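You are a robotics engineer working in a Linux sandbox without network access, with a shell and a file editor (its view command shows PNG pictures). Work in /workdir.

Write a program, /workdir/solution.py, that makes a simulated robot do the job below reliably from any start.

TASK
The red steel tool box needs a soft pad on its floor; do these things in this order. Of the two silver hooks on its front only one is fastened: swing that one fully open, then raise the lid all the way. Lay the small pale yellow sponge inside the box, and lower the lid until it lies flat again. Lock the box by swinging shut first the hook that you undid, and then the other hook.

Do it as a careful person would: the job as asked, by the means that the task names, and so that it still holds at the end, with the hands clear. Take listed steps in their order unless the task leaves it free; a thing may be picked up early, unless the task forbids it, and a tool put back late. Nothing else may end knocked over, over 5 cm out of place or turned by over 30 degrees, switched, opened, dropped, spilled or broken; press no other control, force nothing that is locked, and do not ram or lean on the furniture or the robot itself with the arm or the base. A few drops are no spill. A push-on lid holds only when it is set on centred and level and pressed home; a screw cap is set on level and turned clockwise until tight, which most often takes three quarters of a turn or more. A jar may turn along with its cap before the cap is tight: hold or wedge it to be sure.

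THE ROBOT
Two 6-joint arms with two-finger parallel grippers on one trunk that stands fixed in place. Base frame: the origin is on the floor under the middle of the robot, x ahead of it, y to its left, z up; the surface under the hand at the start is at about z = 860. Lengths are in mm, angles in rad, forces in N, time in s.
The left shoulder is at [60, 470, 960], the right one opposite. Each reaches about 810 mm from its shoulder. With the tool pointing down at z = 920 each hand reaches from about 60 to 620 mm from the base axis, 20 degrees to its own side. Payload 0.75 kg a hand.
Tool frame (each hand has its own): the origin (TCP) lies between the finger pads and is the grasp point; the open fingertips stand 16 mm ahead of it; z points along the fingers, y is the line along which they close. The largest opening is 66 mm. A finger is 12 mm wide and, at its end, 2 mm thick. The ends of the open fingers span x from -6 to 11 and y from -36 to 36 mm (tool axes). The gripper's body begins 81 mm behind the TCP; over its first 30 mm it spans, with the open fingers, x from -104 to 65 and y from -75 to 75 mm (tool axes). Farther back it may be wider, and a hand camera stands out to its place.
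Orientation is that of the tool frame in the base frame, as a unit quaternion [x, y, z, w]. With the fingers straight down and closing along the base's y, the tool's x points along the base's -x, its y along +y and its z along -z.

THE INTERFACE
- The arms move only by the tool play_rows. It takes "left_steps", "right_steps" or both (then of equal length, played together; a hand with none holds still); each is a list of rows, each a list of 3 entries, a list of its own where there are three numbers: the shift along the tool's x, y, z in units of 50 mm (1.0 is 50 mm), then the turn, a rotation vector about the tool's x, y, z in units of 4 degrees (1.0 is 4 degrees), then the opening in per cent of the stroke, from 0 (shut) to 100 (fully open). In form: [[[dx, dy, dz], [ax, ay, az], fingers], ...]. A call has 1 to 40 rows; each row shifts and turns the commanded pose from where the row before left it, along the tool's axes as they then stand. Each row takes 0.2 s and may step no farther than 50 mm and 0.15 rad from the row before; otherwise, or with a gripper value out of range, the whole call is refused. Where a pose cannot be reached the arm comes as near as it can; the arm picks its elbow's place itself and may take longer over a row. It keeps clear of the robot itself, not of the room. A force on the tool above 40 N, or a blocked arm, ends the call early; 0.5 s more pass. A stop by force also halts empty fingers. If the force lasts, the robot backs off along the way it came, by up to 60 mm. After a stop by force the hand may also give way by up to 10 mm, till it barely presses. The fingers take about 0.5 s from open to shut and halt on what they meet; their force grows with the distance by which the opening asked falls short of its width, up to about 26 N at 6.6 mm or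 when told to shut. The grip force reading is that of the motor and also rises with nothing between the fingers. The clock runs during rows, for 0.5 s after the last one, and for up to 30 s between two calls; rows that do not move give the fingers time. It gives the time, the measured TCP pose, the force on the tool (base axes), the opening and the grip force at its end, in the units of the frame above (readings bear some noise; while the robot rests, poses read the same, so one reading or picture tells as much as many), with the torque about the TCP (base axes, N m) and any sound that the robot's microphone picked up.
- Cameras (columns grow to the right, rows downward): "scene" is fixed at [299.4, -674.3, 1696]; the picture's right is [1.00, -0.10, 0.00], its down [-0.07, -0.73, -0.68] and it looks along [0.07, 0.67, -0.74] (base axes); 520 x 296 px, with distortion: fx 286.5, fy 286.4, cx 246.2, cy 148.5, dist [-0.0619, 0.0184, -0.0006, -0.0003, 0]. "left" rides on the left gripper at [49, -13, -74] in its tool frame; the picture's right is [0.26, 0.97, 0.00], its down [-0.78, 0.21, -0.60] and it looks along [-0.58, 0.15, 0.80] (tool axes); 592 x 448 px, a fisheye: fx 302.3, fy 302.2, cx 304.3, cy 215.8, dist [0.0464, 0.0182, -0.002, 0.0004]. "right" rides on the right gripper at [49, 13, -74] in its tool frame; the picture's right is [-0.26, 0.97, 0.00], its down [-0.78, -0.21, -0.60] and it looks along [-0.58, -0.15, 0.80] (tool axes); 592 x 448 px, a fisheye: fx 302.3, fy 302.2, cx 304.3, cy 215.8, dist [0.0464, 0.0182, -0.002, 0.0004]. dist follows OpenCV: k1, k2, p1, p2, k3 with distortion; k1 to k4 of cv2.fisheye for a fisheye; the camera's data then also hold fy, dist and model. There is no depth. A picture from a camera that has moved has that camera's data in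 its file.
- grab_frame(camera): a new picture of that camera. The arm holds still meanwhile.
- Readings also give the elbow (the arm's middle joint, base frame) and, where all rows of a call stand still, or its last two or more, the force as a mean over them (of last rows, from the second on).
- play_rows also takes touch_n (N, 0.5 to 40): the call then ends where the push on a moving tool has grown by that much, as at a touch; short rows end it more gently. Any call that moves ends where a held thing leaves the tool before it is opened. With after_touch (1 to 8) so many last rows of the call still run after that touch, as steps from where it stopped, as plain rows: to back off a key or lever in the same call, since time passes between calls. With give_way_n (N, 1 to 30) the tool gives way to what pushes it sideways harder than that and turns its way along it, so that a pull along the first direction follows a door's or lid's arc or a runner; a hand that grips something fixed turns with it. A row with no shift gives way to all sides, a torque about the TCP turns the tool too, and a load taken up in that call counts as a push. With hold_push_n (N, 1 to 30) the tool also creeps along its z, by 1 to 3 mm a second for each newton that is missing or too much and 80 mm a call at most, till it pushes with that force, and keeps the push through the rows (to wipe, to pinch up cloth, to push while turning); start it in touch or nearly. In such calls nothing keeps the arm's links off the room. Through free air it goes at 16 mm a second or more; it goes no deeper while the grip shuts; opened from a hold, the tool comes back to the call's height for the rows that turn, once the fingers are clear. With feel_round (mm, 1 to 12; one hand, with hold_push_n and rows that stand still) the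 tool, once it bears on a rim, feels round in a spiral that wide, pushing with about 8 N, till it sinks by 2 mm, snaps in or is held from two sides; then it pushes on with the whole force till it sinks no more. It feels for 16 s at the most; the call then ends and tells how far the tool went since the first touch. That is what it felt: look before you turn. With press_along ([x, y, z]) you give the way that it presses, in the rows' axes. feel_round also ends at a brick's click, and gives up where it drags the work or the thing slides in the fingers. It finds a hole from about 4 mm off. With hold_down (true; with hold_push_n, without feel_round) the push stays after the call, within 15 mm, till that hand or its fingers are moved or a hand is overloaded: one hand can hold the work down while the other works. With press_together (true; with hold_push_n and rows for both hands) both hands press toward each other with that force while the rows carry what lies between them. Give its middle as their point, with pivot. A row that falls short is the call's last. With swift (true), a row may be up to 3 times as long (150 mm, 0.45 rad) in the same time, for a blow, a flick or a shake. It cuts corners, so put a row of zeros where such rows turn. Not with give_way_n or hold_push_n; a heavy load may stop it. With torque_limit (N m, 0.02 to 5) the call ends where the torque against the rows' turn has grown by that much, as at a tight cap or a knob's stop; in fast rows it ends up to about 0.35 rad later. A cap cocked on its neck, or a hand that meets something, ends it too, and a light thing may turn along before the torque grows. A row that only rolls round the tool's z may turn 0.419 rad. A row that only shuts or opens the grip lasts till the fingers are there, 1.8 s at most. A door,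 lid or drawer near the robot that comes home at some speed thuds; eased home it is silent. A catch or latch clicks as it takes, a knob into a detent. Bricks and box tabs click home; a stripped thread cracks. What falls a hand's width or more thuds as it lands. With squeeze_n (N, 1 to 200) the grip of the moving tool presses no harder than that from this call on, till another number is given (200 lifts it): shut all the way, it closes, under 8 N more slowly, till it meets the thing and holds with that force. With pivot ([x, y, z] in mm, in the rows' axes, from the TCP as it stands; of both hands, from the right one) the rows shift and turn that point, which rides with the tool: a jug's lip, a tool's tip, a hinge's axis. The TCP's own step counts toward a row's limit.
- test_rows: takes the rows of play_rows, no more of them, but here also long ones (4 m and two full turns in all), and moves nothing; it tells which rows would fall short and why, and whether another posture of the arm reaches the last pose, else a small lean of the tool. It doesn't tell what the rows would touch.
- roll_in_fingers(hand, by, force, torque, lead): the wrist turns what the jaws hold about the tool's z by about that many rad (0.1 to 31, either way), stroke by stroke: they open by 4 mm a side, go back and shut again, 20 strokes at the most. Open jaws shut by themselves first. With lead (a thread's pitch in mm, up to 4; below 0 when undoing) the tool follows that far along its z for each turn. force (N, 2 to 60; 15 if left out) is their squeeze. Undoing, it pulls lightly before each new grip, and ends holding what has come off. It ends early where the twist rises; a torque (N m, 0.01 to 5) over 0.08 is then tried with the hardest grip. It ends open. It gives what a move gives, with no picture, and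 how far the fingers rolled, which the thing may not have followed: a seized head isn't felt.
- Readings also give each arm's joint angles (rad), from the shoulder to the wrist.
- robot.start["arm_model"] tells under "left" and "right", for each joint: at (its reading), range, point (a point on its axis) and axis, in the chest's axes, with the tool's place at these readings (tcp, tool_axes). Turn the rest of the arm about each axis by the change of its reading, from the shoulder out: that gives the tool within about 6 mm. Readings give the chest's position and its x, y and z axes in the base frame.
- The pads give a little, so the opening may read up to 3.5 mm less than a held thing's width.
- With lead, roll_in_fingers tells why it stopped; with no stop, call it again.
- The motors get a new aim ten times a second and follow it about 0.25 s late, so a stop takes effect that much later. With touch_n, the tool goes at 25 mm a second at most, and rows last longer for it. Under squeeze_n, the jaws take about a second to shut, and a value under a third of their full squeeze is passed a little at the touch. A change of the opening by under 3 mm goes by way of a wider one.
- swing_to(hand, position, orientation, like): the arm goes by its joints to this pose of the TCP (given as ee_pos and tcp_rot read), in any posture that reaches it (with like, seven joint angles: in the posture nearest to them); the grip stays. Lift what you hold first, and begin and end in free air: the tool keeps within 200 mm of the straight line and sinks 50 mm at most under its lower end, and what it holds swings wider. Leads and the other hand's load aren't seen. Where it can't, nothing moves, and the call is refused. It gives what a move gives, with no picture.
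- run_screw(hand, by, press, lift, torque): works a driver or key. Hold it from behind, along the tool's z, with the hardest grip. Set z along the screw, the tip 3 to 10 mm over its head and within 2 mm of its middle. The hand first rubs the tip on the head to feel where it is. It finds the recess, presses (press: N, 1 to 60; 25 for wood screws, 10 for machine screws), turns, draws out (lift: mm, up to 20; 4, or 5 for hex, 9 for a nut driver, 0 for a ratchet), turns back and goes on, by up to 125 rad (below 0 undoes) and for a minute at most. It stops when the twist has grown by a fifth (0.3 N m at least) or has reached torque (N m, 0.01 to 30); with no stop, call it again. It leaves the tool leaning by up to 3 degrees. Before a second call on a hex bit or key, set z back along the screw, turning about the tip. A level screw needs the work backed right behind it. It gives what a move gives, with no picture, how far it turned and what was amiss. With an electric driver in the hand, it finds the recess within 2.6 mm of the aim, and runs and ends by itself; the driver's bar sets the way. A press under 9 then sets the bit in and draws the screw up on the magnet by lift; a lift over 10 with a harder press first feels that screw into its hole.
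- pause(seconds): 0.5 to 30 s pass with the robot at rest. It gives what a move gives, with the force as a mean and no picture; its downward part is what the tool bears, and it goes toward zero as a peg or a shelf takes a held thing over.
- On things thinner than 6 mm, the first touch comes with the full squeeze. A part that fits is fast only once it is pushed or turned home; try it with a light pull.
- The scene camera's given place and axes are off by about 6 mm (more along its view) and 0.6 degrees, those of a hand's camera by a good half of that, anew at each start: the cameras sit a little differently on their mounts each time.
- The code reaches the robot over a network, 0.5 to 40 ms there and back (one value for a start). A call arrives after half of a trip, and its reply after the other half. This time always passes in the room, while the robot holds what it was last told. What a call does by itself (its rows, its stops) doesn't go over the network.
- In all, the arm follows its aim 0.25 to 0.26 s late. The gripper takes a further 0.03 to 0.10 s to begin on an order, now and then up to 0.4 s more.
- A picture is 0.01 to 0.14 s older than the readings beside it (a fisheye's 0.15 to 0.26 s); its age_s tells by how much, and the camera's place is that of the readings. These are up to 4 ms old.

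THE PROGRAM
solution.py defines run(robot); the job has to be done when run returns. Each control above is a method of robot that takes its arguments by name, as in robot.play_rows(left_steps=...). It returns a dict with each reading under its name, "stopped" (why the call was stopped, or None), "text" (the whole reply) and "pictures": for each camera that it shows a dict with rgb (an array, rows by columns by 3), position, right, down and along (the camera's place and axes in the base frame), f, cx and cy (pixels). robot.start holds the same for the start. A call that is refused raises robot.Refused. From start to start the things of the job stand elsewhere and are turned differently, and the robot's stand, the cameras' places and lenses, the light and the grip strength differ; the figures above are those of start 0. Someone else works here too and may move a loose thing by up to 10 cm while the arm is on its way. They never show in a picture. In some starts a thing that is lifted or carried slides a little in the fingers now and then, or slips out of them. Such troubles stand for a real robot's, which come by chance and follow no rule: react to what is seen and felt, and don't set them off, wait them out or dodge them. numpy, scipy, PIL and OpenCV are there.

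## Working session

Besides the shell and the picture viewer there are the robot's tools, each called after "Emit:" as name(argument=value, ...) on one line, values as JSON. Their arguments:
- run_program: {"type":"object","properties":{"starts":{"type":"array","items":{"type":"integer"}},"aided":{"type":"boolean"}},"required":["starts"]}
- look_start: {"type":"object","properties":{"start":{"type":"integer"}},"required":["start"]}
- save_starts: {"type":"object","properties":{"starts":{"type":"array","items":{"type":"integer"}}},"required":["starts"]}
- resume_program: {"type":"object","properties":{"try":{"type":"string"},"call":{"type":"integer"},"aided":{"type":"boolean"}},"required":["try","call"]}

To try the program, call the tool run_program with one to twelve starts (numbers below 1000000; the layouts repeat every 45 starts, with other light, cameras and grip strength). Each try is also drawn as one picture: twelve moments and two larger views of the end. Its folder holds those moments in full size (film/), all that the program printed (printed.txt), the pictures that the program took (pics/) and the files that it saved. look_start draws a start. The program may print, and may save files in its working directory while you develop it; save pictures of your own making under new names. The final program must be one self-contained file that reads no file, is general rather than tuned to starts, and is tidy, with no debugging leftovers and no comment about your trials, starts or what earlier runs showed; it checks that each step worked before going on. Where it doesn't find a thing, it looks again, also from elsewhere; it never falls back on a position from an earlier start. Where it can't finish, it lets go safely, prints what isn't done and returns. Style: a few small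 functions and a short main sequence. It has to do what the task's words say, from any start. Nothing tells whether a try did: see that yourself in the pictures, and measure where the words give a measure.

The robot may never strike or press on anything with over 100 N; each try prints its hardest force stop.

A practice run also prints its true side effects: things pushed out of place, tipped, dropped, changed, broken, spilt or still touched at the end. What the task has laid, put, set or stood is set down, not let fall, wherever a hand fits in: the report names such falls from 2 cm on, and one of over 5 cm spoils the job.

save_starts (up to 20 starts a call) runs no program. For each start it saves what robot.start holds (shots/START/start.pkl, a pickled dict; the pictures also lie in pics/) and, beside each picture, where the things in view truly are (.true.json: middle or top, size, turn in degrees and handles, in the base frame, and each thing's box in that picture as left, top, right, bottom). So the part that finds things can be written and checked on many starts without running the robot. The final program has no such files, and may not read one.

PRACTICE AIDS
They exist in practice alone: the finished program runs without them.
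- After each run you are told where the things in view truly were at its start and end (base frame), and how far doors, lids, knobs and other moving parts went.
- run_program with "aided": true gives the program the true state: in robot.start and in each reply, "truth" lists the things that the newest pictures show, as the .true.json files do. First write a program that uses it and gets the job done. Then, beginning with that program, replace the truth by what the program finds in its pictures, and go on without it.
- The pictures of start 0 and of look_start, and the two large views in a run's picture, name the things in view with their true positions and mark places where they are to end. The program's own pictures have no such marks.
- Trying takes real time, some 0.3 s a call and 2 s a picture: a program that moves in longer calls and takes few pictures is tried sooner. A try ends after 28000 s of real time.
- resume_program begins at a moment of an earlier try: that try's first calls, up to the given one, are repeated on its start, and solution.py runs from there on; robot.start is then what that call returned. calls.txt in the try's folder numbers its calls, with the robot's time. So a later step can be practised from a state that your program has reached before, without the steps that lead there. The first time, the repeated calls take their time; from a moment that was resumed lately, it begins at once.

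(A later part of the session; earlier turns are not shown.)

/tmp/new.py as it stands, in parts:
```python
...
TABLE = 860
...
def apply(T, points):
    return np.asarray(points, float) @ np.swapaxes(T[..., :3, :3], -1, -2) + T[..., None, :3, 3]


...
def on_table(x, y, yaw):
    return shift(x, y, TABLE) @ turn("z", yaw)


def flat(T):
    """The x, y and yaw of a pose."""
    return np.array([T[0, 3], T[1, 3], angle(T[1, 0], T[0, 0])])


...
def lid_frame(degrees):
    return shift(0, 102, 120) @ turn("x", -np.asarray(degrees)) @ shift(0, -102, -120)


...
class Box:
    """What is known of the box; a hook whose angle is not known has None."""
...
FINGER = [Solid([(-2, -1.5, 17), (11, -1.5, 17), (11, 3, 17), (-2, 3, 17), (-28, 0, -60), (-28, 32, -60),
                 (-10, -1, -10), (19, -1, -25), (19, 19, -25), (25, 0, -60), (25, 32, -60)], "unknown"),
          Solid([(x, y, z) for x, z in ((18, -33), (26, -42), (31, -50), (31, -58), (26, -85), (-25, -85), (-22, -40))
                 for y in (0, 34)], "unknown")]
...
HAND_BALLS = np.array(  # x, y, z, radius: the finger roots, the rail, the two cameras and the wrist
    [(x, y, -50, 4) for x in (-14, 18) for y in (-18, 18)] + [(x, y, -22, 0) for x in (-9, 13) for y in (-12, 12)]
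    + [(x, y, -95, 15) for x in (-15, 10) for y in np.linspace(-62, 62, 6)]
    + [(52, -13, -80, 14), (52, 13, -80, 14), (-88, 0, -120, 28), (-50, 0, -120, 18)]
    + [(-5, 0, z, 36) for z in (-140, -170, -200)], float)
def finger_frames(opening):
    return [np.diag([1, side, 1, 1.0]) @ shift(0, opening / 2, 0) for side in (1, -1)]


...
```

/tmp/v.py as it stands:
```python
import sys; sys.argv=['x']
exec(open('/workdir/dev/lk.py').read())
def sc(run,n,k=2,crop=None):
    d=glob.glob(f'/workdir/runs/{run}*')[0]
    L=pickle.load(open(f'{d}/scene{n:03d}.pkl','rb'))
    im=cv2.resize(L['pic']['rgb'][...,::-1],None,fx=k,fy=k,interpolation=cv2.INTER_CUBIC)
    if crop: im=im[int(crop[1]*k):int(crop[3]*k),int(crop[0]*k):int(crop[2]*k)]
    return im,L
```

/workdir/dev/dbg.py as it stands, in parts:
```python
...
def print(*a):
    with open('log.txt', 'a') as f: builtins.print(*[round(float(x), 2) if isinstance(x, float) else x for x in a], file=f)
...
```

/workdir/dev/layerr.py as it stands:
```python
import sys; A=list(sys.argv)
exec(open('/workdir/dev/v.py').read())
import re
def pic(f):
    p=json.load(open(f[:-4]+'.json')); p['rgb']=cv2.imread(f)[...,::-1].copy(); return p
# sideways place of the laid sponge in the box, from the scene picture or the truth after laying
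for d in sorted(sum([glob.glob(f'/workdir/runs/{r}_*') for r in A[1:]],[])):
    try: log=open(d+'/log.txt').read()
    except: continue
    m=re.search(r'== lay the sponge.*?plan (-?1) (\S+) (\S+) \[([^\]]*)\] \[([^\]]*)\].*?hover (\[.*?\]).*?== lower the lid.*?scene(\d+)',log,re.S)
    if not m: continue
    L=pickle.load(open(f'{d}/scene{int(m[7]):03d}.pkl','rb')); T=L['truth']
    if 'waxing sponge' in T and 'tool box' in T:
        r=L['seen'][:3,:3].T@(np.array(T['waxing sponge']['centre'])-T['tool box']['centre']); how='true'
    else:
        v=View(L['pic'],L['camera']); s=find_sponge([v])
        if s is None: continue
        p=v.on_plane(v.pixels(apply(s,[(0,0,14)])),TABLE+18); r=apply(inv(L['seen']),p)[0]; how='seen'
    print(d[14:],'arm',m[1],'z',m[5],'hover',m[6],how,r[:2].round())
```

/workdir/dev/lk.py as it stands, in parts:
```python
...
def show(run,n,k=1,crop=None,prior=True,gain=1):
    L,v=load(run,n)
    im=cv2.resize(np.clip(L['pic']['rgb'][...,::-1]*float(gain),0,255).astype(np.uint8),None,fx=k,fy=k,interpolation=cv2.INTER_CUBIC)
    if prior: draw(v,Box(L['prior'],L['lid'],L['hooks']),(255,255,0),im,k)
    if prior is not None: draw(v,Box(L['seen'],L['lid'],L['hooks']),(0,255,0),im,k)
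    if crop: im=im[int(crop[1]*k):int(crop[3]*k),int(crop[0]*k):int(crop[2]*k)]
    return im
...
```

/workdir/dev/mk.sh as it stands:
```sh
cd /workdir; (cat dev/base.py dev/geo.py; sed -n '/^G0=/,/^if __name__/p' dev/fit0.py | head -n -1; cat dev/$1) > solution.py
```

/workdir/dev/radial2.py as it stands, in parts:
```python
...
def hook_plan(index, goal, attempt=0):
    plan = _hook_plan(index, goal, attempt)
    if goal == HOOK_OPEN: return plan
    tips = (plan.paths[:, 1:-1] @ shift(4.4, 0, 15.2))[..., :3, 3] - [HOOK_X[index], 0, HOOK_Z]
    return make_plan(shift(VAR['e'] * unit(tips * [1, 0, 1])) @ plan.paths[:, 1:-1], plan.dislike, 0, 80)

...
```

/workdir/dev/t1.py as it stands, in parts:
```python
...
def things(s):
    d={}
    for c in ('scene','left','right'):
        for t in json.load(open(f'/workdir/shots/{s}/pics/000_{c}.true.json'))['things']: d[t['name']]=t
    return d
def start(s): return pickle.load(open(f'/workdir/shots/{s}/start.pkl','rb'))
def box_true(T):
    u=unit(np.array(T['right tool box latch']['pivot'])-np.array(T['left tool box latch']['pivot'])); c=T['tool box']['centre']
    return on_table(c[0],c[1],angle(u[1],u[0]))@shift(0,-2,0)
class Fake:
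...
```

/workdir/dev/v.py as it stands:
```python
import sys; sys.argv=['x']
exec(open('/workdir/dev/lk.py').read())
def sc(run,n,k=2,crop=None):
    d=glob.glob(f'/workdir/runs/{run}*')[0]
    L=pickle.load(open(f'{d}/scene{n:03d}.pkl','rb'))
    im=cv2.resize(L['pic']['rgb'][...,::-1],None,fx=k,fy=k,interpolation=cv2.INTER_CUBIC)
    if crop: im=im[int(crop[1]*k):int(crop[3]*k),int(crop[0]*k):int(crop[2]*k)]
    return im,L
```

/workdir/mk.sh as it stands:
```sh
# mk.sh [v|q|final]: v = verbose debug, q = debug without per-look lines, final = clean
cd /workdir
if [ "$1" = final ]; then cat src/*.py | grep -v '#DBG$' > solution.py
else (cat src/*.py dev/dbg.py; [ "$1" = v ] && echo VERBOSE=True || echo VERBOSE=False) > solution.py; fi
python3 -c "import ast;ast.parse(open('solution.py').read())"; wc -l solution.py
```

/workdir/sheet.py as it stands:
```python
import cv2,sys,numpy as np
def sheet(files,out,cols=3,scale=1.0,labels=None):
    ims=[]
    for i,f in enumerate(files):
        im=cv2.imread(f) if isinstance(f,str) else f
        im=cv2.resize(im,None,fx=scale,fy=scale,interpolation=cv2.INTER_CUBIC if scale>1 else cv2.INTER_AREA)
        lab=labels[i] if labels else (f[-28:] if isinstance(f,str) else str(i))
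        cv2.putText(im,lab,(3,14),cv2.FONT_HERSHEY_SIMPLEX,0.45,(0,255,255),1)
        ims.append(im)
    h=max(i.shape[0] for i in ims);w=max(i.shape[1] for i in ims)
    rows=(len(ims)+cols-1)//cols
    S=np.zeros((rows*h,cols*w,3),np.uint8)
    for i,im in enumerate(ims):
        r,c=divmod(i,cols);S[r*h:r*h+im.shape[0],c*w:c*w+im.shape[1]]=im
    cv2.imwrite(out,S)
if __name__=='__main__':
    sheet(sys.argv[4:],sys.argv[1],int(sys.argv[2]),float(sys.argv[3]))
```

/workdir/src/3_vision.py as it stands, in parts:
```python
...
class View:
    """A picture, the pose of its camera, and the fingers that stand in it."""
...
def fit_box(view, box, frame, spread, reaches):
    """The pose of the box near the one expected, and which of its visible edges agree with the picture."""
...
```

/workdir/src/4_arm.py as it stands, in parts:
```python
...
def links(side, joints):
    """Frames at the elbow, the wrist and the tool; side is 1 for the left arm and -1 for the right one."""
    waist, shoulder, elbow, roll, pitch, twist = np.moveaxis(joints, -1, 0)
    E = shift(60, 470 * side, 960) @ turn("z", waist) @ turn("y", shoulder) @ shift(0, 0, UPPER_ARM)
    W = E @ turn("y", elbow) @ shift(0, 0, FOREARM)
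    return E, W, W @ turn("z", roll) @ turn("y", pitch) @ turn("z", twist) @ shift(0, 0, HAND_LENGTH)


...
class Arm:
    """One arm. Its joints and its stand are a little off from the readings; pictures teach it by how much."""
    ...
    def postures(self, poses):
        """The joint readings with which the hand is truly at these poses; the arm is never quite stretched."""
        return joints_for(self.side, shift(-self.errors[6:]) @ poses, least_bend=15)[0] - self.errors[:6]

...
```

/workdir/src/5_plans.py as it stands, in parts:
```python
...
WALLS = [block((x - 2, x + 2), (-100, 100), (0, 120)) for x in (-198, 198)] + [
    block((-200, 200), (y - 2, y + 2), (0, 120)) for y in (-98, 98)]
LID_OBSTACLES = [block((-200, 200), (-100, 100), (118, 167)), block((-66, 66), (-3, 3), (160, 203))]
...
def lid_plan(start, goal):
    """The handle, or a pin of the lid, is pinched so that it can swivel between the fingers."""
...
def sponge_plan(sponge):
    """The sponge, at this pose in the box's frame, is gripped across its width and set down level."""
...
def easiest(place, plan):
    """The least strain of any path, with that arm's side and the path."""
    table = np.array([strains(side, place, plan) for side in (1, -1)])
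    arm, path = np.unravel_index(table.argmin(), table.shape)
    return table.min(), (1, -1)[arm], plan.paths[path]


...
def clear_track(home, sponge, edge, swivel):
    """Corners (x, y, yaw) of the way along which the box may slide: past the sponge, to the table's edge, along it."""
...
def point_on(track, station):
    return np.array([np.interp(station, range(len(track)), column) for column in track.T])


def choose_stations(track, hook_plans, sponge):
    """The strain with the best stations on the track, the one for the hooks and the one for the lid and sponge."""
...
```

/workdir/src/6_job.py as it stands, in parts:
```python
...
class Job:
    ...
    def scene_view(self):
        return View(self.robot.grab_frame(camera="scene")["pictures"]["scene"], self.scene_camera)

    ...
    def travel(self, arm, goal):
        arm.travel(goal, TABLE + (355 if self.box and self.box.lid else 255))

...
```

```bash
cd /workdir && for s in 137 141 147 136; do echo "## $s"; grep -E "look[01] " runs/044_start$s/log.txt; sed -n '/== lay the sponge/,/== lower/p' runs/044_start$s/log.txt | cut -c1-170; done; python3 dev/layerr.py 044; python3 dev/sm.py 044; cat dev/lk.py
```

```text
## 137
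  look0 l 252/252 [ -6.4 -21.    1.1] [-0.4 -1.6  0.1] left=0.0 lid=-0.0 right=60.0
  look1 r 198/198 [-2.  -3.8  0.6] [ 1.  -0.9 -1.2] left=0.0 lid=-0.0 right=60.0
== lay the sponge in the box
plan -1 0.27 532.0 [-0.59 -0.06 -0.81] [-0.59 -0.06 -0.81]
  look12 r 174/187 [ 6.4 16.   2. ] [ 1.1 -0.7  0.1] left=60.0 lid=105.0 right=60.0
sponge 0.9230836 [(array([ 367., -182.,  100.]), 6)]
hover [-4.  2.  2.  6.]
width 37.7
carried 34.6 [-0.9 -2.  -0.8]
laid 3300
== lower the lid
## 141
  look0 l 239/255 [ 3.8 -7.9 -0.1] [2.8 2.4 2. ] left=0.0 lid=-0.0 right=60.0
  look1 r 168/168 [ 5.5 -3.3 -6.5] [-2.3 -0.7  1.7] left=0.0 lid=-0.0 right=60.0
== lay the sponge in the box
plan 1 0.65 523.0 [ 0.74  0.1  -0.67] [ 0.74  0.1  -0.67]
  look17 l 177/179 [ 4.2 -0.7 -2.9] [-0.4 -0.6 -0.3] left=60.0 lid=105.0 right=60.0
sponge 0.93 [(array([ 363., -111.,  100.]), 5)]
hover [ 7. -5. -1.  5.]
width 35.5
carried 35.3 [0.1 1.5 1.5]
laid 3775
== lower the lid
## 147
  look0 l 175/175 [ 6.4 -3.6 -3.6] [-0.2  0.8  0.1] left=0.0 lid=-0.0 right=60.0
  look1 r 256/256 [ 6.8  1.8 -5.4] [-0.3  1.2 -0.7] left=0.0 lid=-0.0 right=60.0
== lay the sponge in the box
plan -1 0.01 504.0 [-0.21 -0.   -0.98] [-0.21 -0.   -0.98]
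  look11 r 84/86 [ 2.7 -0.5 -0.7] [-0.3 -0.3 -0. ] left=60.0 lid=105.0 right=60.0
sponge 0.94 [(array([ 351., -366.,  100.]), 11)]
hover [-1. -8. -0. 11.]
width 33.0
carried 29.9 [-1.8  0.2 -0.9]
laid 3200
== lower the lid
## 136
  look0 l 164/169 [ 4.3  9.  -3.5] [ 0.6  3.2 -1.9] left=0.0 lid=-0.0 right=60.0
  look1 r 253/253 [-0.5  9.3 -3.3] [ 1.7 -0.3 -4.9] left=0.0 lid=-0.0 right=60.0
== lay the sponge in the box
plan -1 0.12 472.0 [ 0.41 -0.03 -0.91] [ 0.41 -0.03 -0.91]
  look18 r 88/101 [5.  0.6 0.1] [-0.5  0.5 -0.3] left=60.0 lid=105.0 right=60.0
sponge 0.95 [(array([ 346., -370.,  102.]), 3)]
hover [ 2. -6.  9.  3.]
width 35.4
carried 35.4 [ 0.   0.2 -1.3]
laid 3475
== lower the lid
044_start136 arm -1 z  0.41 -0.03 -0.91 hover [ 2. -6.  9.  3.] true [-76.   1.]
044_start137 arm -1 z -0.59 -0.06 -0.81 hover [-4.  2.  2.  6.] true [50. -2.]
044_start141 arm 1 z  0.74  0.1  -0.67 hover [ 7. -5. -1.  5.] true [ 6. -2.]
044_start147 arm -1 z -0.21 -0.   -0.98 hover [-1. -8. -0. 11.] true [ 1. -5.]
## 044_start136
   findboxandspon outline 0.98 0
   findboxandspon track [0.47, 2.625, 2.25]
   openfastehook mind 75.0 66.0 [1. 0.]
   openfastehook mind 77.0 77.0 [ 3. -1.]
   openfastehook look5 l 0/0 [0. 0. 0.] [-0.  0.  0.] left=0.0 lid=-0.0 right=60.0
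   raiselid mind 335.0 182.0 [2. 0.]
   shutotherhook sweep -4.5 1.2 1.0 0.4 1.6 0.6 -0.0 0.2 -0.8 -1.7
   putboxback look35 l 0/0 [ 0. -0.  0.] [ 0.  0. -0.] left=0.1 lid=-0.0 right=0.0
   putboxback pinch 7.1 [-2.4 -0.9 -4.1]
   drawhandsback Done.
## 044_start137
   findboxandspon outline 0.98 0
   findboxandspon track [0.31, 2.0, 2.0]
   openfastehook mind 85.0 78.0 [-2. -5.]
   shuthookthatwa sweep -2.5 -2.4 3.5 -0.2 -0.3 0.5 0.8 -0.4 -0.4 0.6
   drawhandsback Done.
## 044_start141
   findboxandspon outline 0.96 0
   findboxandspon track [0.9, 2.875, 2.875]
   openfastehook mind 69.0 69.0 [-3. -2.]
   openfastehook mind 86.0 74.0 [-4. -4.]
   openfastehook mind 85.0 85.0 [-3. -1.]
   shutotherhook sweep -3.4 -3.8 -1.1 4.2 -0.5 -0.7 -0.4 0.9 1.3 -1.2
   putboxback scene21 225/319 [ 9.4  0.5 -1.1] [8.2 4.3]
   drawhandsback Done.
## 044_start147
   findboxandspon outline 0.98 0
   findboxandspon track [0.04, 2.0, 2.0]
   openfastehook mind 87.0 73.0 [ 6. -0.]
   putboxback scene15 235/274 [-8.  -3.5 -0.2] [-0.7  4.6]
   drawhandsback Done.
exec(open('/workdir/dev/t1.py').read())
from sheet import sheet
def load(run,n):
    d=glob.glob(f'/workdir/runs/{run}*')[0]
    L=pickle.load(open(f'{d}/look{n:03d}.pkl','rb'))
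    v=View(L['pic'],L['camera'],[(FINGER[i],T) for i,T in L['fingers']])
    return L,v
def draw(v,box,col,im,k):
    e=inv(v.camera)@box.pose
    for s,T in box.parts():
        p,_=s.outline(inv(e@T)[:3,3],3 if s.colour=='red' else 1.5)
        if len(p):
            for q in v.project(apply(e@T,p)): cv2.circle(im,tuple(((q+.5)*k-.5).round().astype(int).tolist()),0 if k<2 else 1,col,-1)
def show(run,n,k=1,crop=None,prior=True,gain=1):
    L,v=load(run,n)
    im=cv2.resize(np.clip(L['pic']['rgb'][...,::-1]*float(gain),0,255).astype(np.uint8),None,fx=k,fy=k,interpolation=cv2.INTER_CUBIC)
    if prior: draw(v,Box(L['prior'],L['lid'],L['hooks']),(255,255,0),im,k)
    if prior is not None: draw(v,Box(L['seen'],L['lid'],L['hooks']),(0,255,0),im,k)
    if crop: im=im[int(crop[1]*k):int(crop[3]*k),int(crop[0]*k):int(crop[2]*k)]
    return im
if __name__=='__main__' and len(sys.argv)>2:
    ns=[int(a) for a in sys.argv[2:]]
    sheet([show(sys.argv[1],n) for n in ns],'/tmp/a.png',3 if len(ns)>4 else 2,1,[str(n) for n in ns])
```

```bash
cd /workdir && cp -r src bak/src_044 && cat > /tmp/s.py <<'E'
exec(open('/workdir/dev/v.py').read())
sheet([show('044_start137',12),show('044_start141',17),show('044_start147',11),show('044_start136',18)],'/tmp/a.png',2,1,['137','141','147','136'])
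E
python3 /tmp/s.py; cat dev/pl.py; cat dev/t1.py; ls dev; nproc
```

```text
import sys; sys.argv0=list(sys.argv)
exec(open('/workdir/dev/v.py').read())
from multiprocessing import Pool
def work(s):
    T=things(s); box=box_true(T); sp=T['waxing sponge']; sponge=on_table(*sp['centre'][:2],100)
    edge=sp['centre'][0]-145-12; options=[]
    hp=[hook_plan(i,g) for i in (0,1) for g in (0,60)]
    for sw in (0,12,24):
        tr=clear_track(flat(box),sponge,edge,sw); options.append((*choose_stations(tr,hp,sponge),sw))
        if options[-1][0]<.8: break
    o=min(options); return f'{s}:{o[0]:.2f}({o[1]:g},{o[2]:g},{o[3]})'
if __name__=='__main__':
    print(things(0)['waxing sponge'])
    with Pool(2) as p: print(*p.map(work,[int(a) for a in sys.argv0[1:]] or range(45)))
import sys,json,pickle,glob; sys.path.insert(0,'/workdir')
exec(''.join(open(f).read() for f in sorted(glob.glob('/workdir/src/*.py'))))
np.set_printoptions(precision=2, suppress=True, linewidth=200)
def things(s):
    d={}
    for c in ('scene','left','right'):
        for t in json.load(open(f'/workdir/shots/{s}/pics/000_{c}.true.json'))['things']: d[t['name']]=t
    return d
def start(s): return pickle.load(open(f'/workdir/shots/{s}/start.pkl','rb'))
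def box_true(T):
    u=unit(np.array(T['right tool box latch']['pivot'])-np.array(T['left tool box latch']['pivot'])); c=T['tool box']['centre']
    return on_table(c[0],c[1],angle(u[1],u[0]))@shift(0,-2,0)
class Fake:
    def __init__(s,st): s.start=st
    def grab_frame(s,camera): return s.start
ag.py
base.py
basin.py
bench.py
bench2.py
bshow.py
cal.py
dbg.py
dims.py
dims2.py
dq.py
e1.py
e2.py
e3.py
e4.py
e5.py
e_pad.py
faults.py
faults2.py
fingerfit.py
fit0.py
fo.py
fr.py
geo.py
hooksim.py
hov.py
layerr.py
lk.py
m2.py
m3.py
margin.py
mk.sh
pinend.py
pl.py
probe.py
radial.py
radial2.py
regrip.py
rest.py
s1.py
sm.py
spb.py
spongesheet.py
sub.py
t1.py
v.py
vis0.py
x1.py
2
```

View /tmp/a.png

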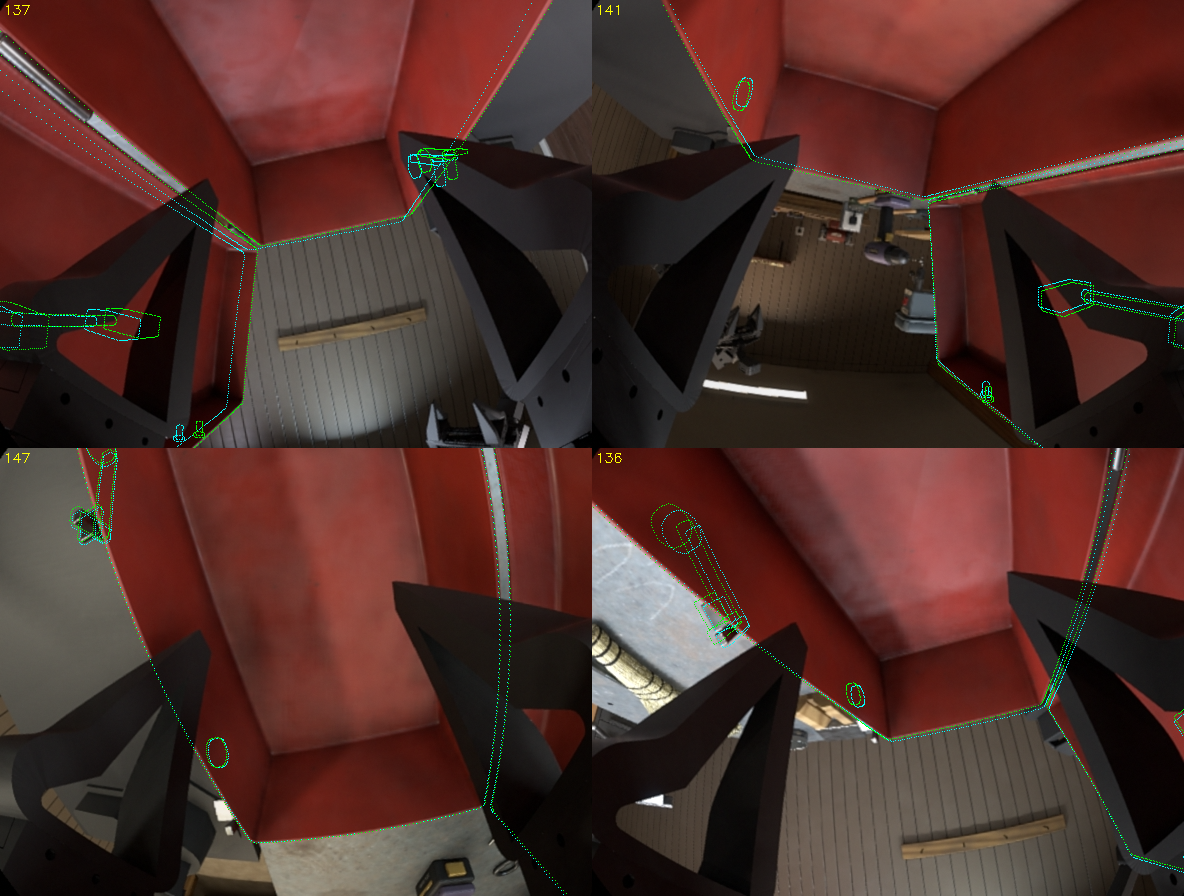

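```bash
cd /workdir && cat > dev/rehearse.py <<'E'
import sys; A=list(sys.argv)
exec(open('/workdir/dev/v.py').read())
from multiprocessing import Pool
BALLS=np.vstack([HAND_BALLS,[(5,34,14,3),(5,-34,14,3),(0,50,-40,15),(0,-50,-40,15)]])
def gap(side,postures,place):
    E,W,T=[inv(place)@t for t in links(side,postures)]
    fore=W[:,None,:3,3]+(E-W)[:,None,:3,3]*np.linspace(0,1,6)[:,None]
    out=[]
    for pts,r in ((apply(T,BALLS[:,:3]),BALLS[:,3]),(fore,35)):
        on=apply(inv(lid_frame(105)),pts)
        out.append((np.min([s.gap(pts) for s in WALLS]+[s.gap(on) for s in LID_OBSTACLES]+[pts[...,2]],0)-r).min())
    return np.array(out)
def work(s):
    T=things(s); box=box_true(T); sp=T['waxing sponge']; sponge=on_table(*sp['centre'][:2],100)
    edge=sp['centre'][0]-145-12; options=[]
    hp=[hook_plan(i,g) for i in (0,1) for g in (0,60)]
    for sw in (0,12,24):
        tr=clear_track(flat(box),sponge,edge,sw); options.append((*choose_stations(tr,hp,sponge),tr))
        if options[-1][0]<1: break
    o=min(options,key=lambda o:o[0]); res=[]
    st=start(s)
    for d in ((0,0,0),(8,8,2),(-8,-8,-2)):
        place=on_table(*(point_on(o[3],o[2])+d))
        strain,side,path=easiest(place,sponge_plan(inv(place)@sponge)); path=place@path
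        arm=Arm(Fake(st),'left' if side==1 else 'right'); rec=[]
        arm.follow=lambda p:(rec.append(p),setattr(arm,'joints',p[-1]))
        _,ls,lp=easiest(place,lid_plan(0,105))
        starts=[place@lp[-1]] if ls==side else [arm.lookout]+[links(side,np.array([w*side,3,52,0,115,0]))[2] for w in (45,90,135)]
        g=[]
        for b in starts:
            arm.joints=arm.postures(b); arm.travel(path[-1],TABLE+355); g.append(gap(side,rec[-1][(4 if ls==side else 0):],place))
        v=View(st['pictures'][arm.name],path[-1]@arm.mount,[(so,inv(arm.mount)@t) for t in finger_frames(66) for so in FINGER])
        v.redness=v.redness*0
        n=len(fit_box(v,Box(place,105,[60,60]),path[-1],np.repeat([3,.5],3),(3,))[1])
        arm.travel(path[0],TABLE+355); g2=gap(side,rec[-1],place)
        res.append([side,*np.min(g,0),*g2,n])
    res=np.array(res); return f'{s}: side{res[:,0].astype(int).tolist()} in {res[:,1:3].min(0).round()} out {res[:,3:5].min(0).round()} edges {int(res[:,5].min())}'
if __name__=='__main__':
    with Pool(2) as p:
        for l in p.imap(work,[int(a) for a in A[1:]] or range(45)): print(l,flush=True)
E
OMP_NUM_THREADS=1 timeout 570 python3 dev/rehearse.py > /tmp/reh.txt 2>&1; cat /tmp/reh.txt
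```

```text
0: side[-1, -1, -1] in [ 53. 127.] out [27. 84.] edges 73
1: side[-1, -1, -1] in [24. 36.] out [41. 36.] edges 100
2: side[-1, -1, -1] in [40. 94.] out [ 45. 105.] edges 133
3: side[-1, -1, -1] in [ 52. 124.] out [ 54. 137.] edges 172
4: side[-1, -1, -1] in [42. 97.] out [ 53. 109.] edges 163
5: side[-1, -1, -1] in [ 52. 136.] out [ 27. 128.] edges 176
6: side[-1, -1, -1] in [40. 95.] out [ 51. 106.] edges 155
7: side[-1, -1, -1] in [41. 34.] out [41. 34.] edges 92
8: side[-1, -1, -1] in [ 40. 134.] out [ 62. 142.] edges 186
9: side[-1, -1, -1] in [35. 30.] out [40. 30.] edges 89
10: side[-1, -1, -1] in [48. 42.] out [48. 46.] edges 109
11: side[-1, -1, -1] in [42. 43.] out [42. 43.] edges 103
12: side[-1, -1, -1] in [ 59. 126.] out [ 50. 105.] edges 73
13: side[-1, -1, -1] in [ 52. 117.] out [ 54. 129.] edges 166
14: side[-1, -1, -1] in [ 48. 107.] out [ 54. 118.] edges 165
15: side[-1, -1, -1] in [41. 64.] out [44. 64.] edges 85
16: side[-1, -1, -1] in [28. 37.] out [43. 37.] edges 129
17: side[-1, -1, -1] in [28. 25.] out [34. 31.] edges 93
18: side[-1, -1, -1] in [ 47. 105.] out [ 57. 116.] edges 152
19: side[-1, -1, -1] in [ 44. 109.] out [ 57. 120.] edges 153
20: side[-1, -1, -1] in [ 56. 131.] out [36. 76.] edges 76
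21: side[-1, -1, -1] in [ 52. 114.] out [ 54. 125.] edges 157
22: side[-1, -1, -1] in [28. 33.] out [37. 37.] edges 90
23: side[-1, -1, -1] in [43. 48.] out [43. 52.] edges 101
24: side[-1, -1, -1] in [43. 42.] out [43. 42.] edges 119
25: side[-1, -1, -1] in [51. 67.] out [51. 68.] edges 112
26: side[-1, -1, -1] in [52. 60.] out [52. 60.] edges 83
27: side[-1, -1, -1] in [ 55. 130.] out [30. 88.] edges 73
28: side[-1, -1, -1] in [ 44. 100.] out [ 36. 111.] edges 168
29: side[1, 1, 1] in [ 51. 113.] out [18. 49.] edges 159
30: side[-1, -1, -1] in [45. 70.] out [48. 75.] edges 91
31: side[-1, -1, -1] in [ 51. 111.] out [ 54. 123.] edges 164
32: side[-1, -1, -1] in [ 52. 121.] out [ 54. 133.] edges 170
33: side[-1, -1, -1] in [42. 97.] out [ 45. 108.] edges 166
34: side[-1, -1, -1] in [37. 32.] out [42. 32.] edges 92
35: side[-1, -1, -1] in [ 45. 102.] out [ 55. 114.] edges 163
36: side[-1, -1, -1] in [54. 64.] out [54. 64.] edges 90
37: side[-1, -1, -1] in [ 37. 104.] out [ 54. 113.] edges 156
38: side[-1, -1, -1] in [ 47. 136.] out [ 44. 145.] edges 179
39: side[-1, -1, -1] in [ 42. 132.] out [ 63. 147.] edges 189
40: side[-1, -1, -1] in [40. 63.] out [42. 63.] edges 96
41: side[-1, -1, -1] in [26. 39.] out [43. 39.] edges 93
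42: side[-1, -1, -1] in [36. 87.] out [46. 98.] edges 147
43: side[-1, -1, -1] in [23. 26.] out [44. 26.] edges 153
44: side[-1, -1, -1] in [43. 99.] out [ 32. 110.] edges 167
```

```bash
cd /workdir && diff -r src bak/src_042; bash mk.sh final && cp solution.py bak/final_045.py && diff solution.py bak/final_042.py; grep -n "print(" solution.py; awk 'length>120' solution.py | wc -l
```

```text
diff -r src/6_job.py bak/src_042/6_job.py
314,315d313
<             self.travel(arm, path[-1])
<             self.look(arm, 5)  # the hand has little room in the box, so it learns first where it is above it
1177 solution.py
1103,1104d1102
<             self.travel(arm, path[-1])
<             self.look(arm, 5)  # the hand has little room in the box, so it learns first where it is above it
1123:                print("The sponge slipped into the box and lies out of the fingers' reach there.")
1161:                print(f"Setback, trying to {name}: {trouble}")
1177:    print("Not done: " + "; ".join(name for name, _ in not_done) if not_done else "Done.")
0
```

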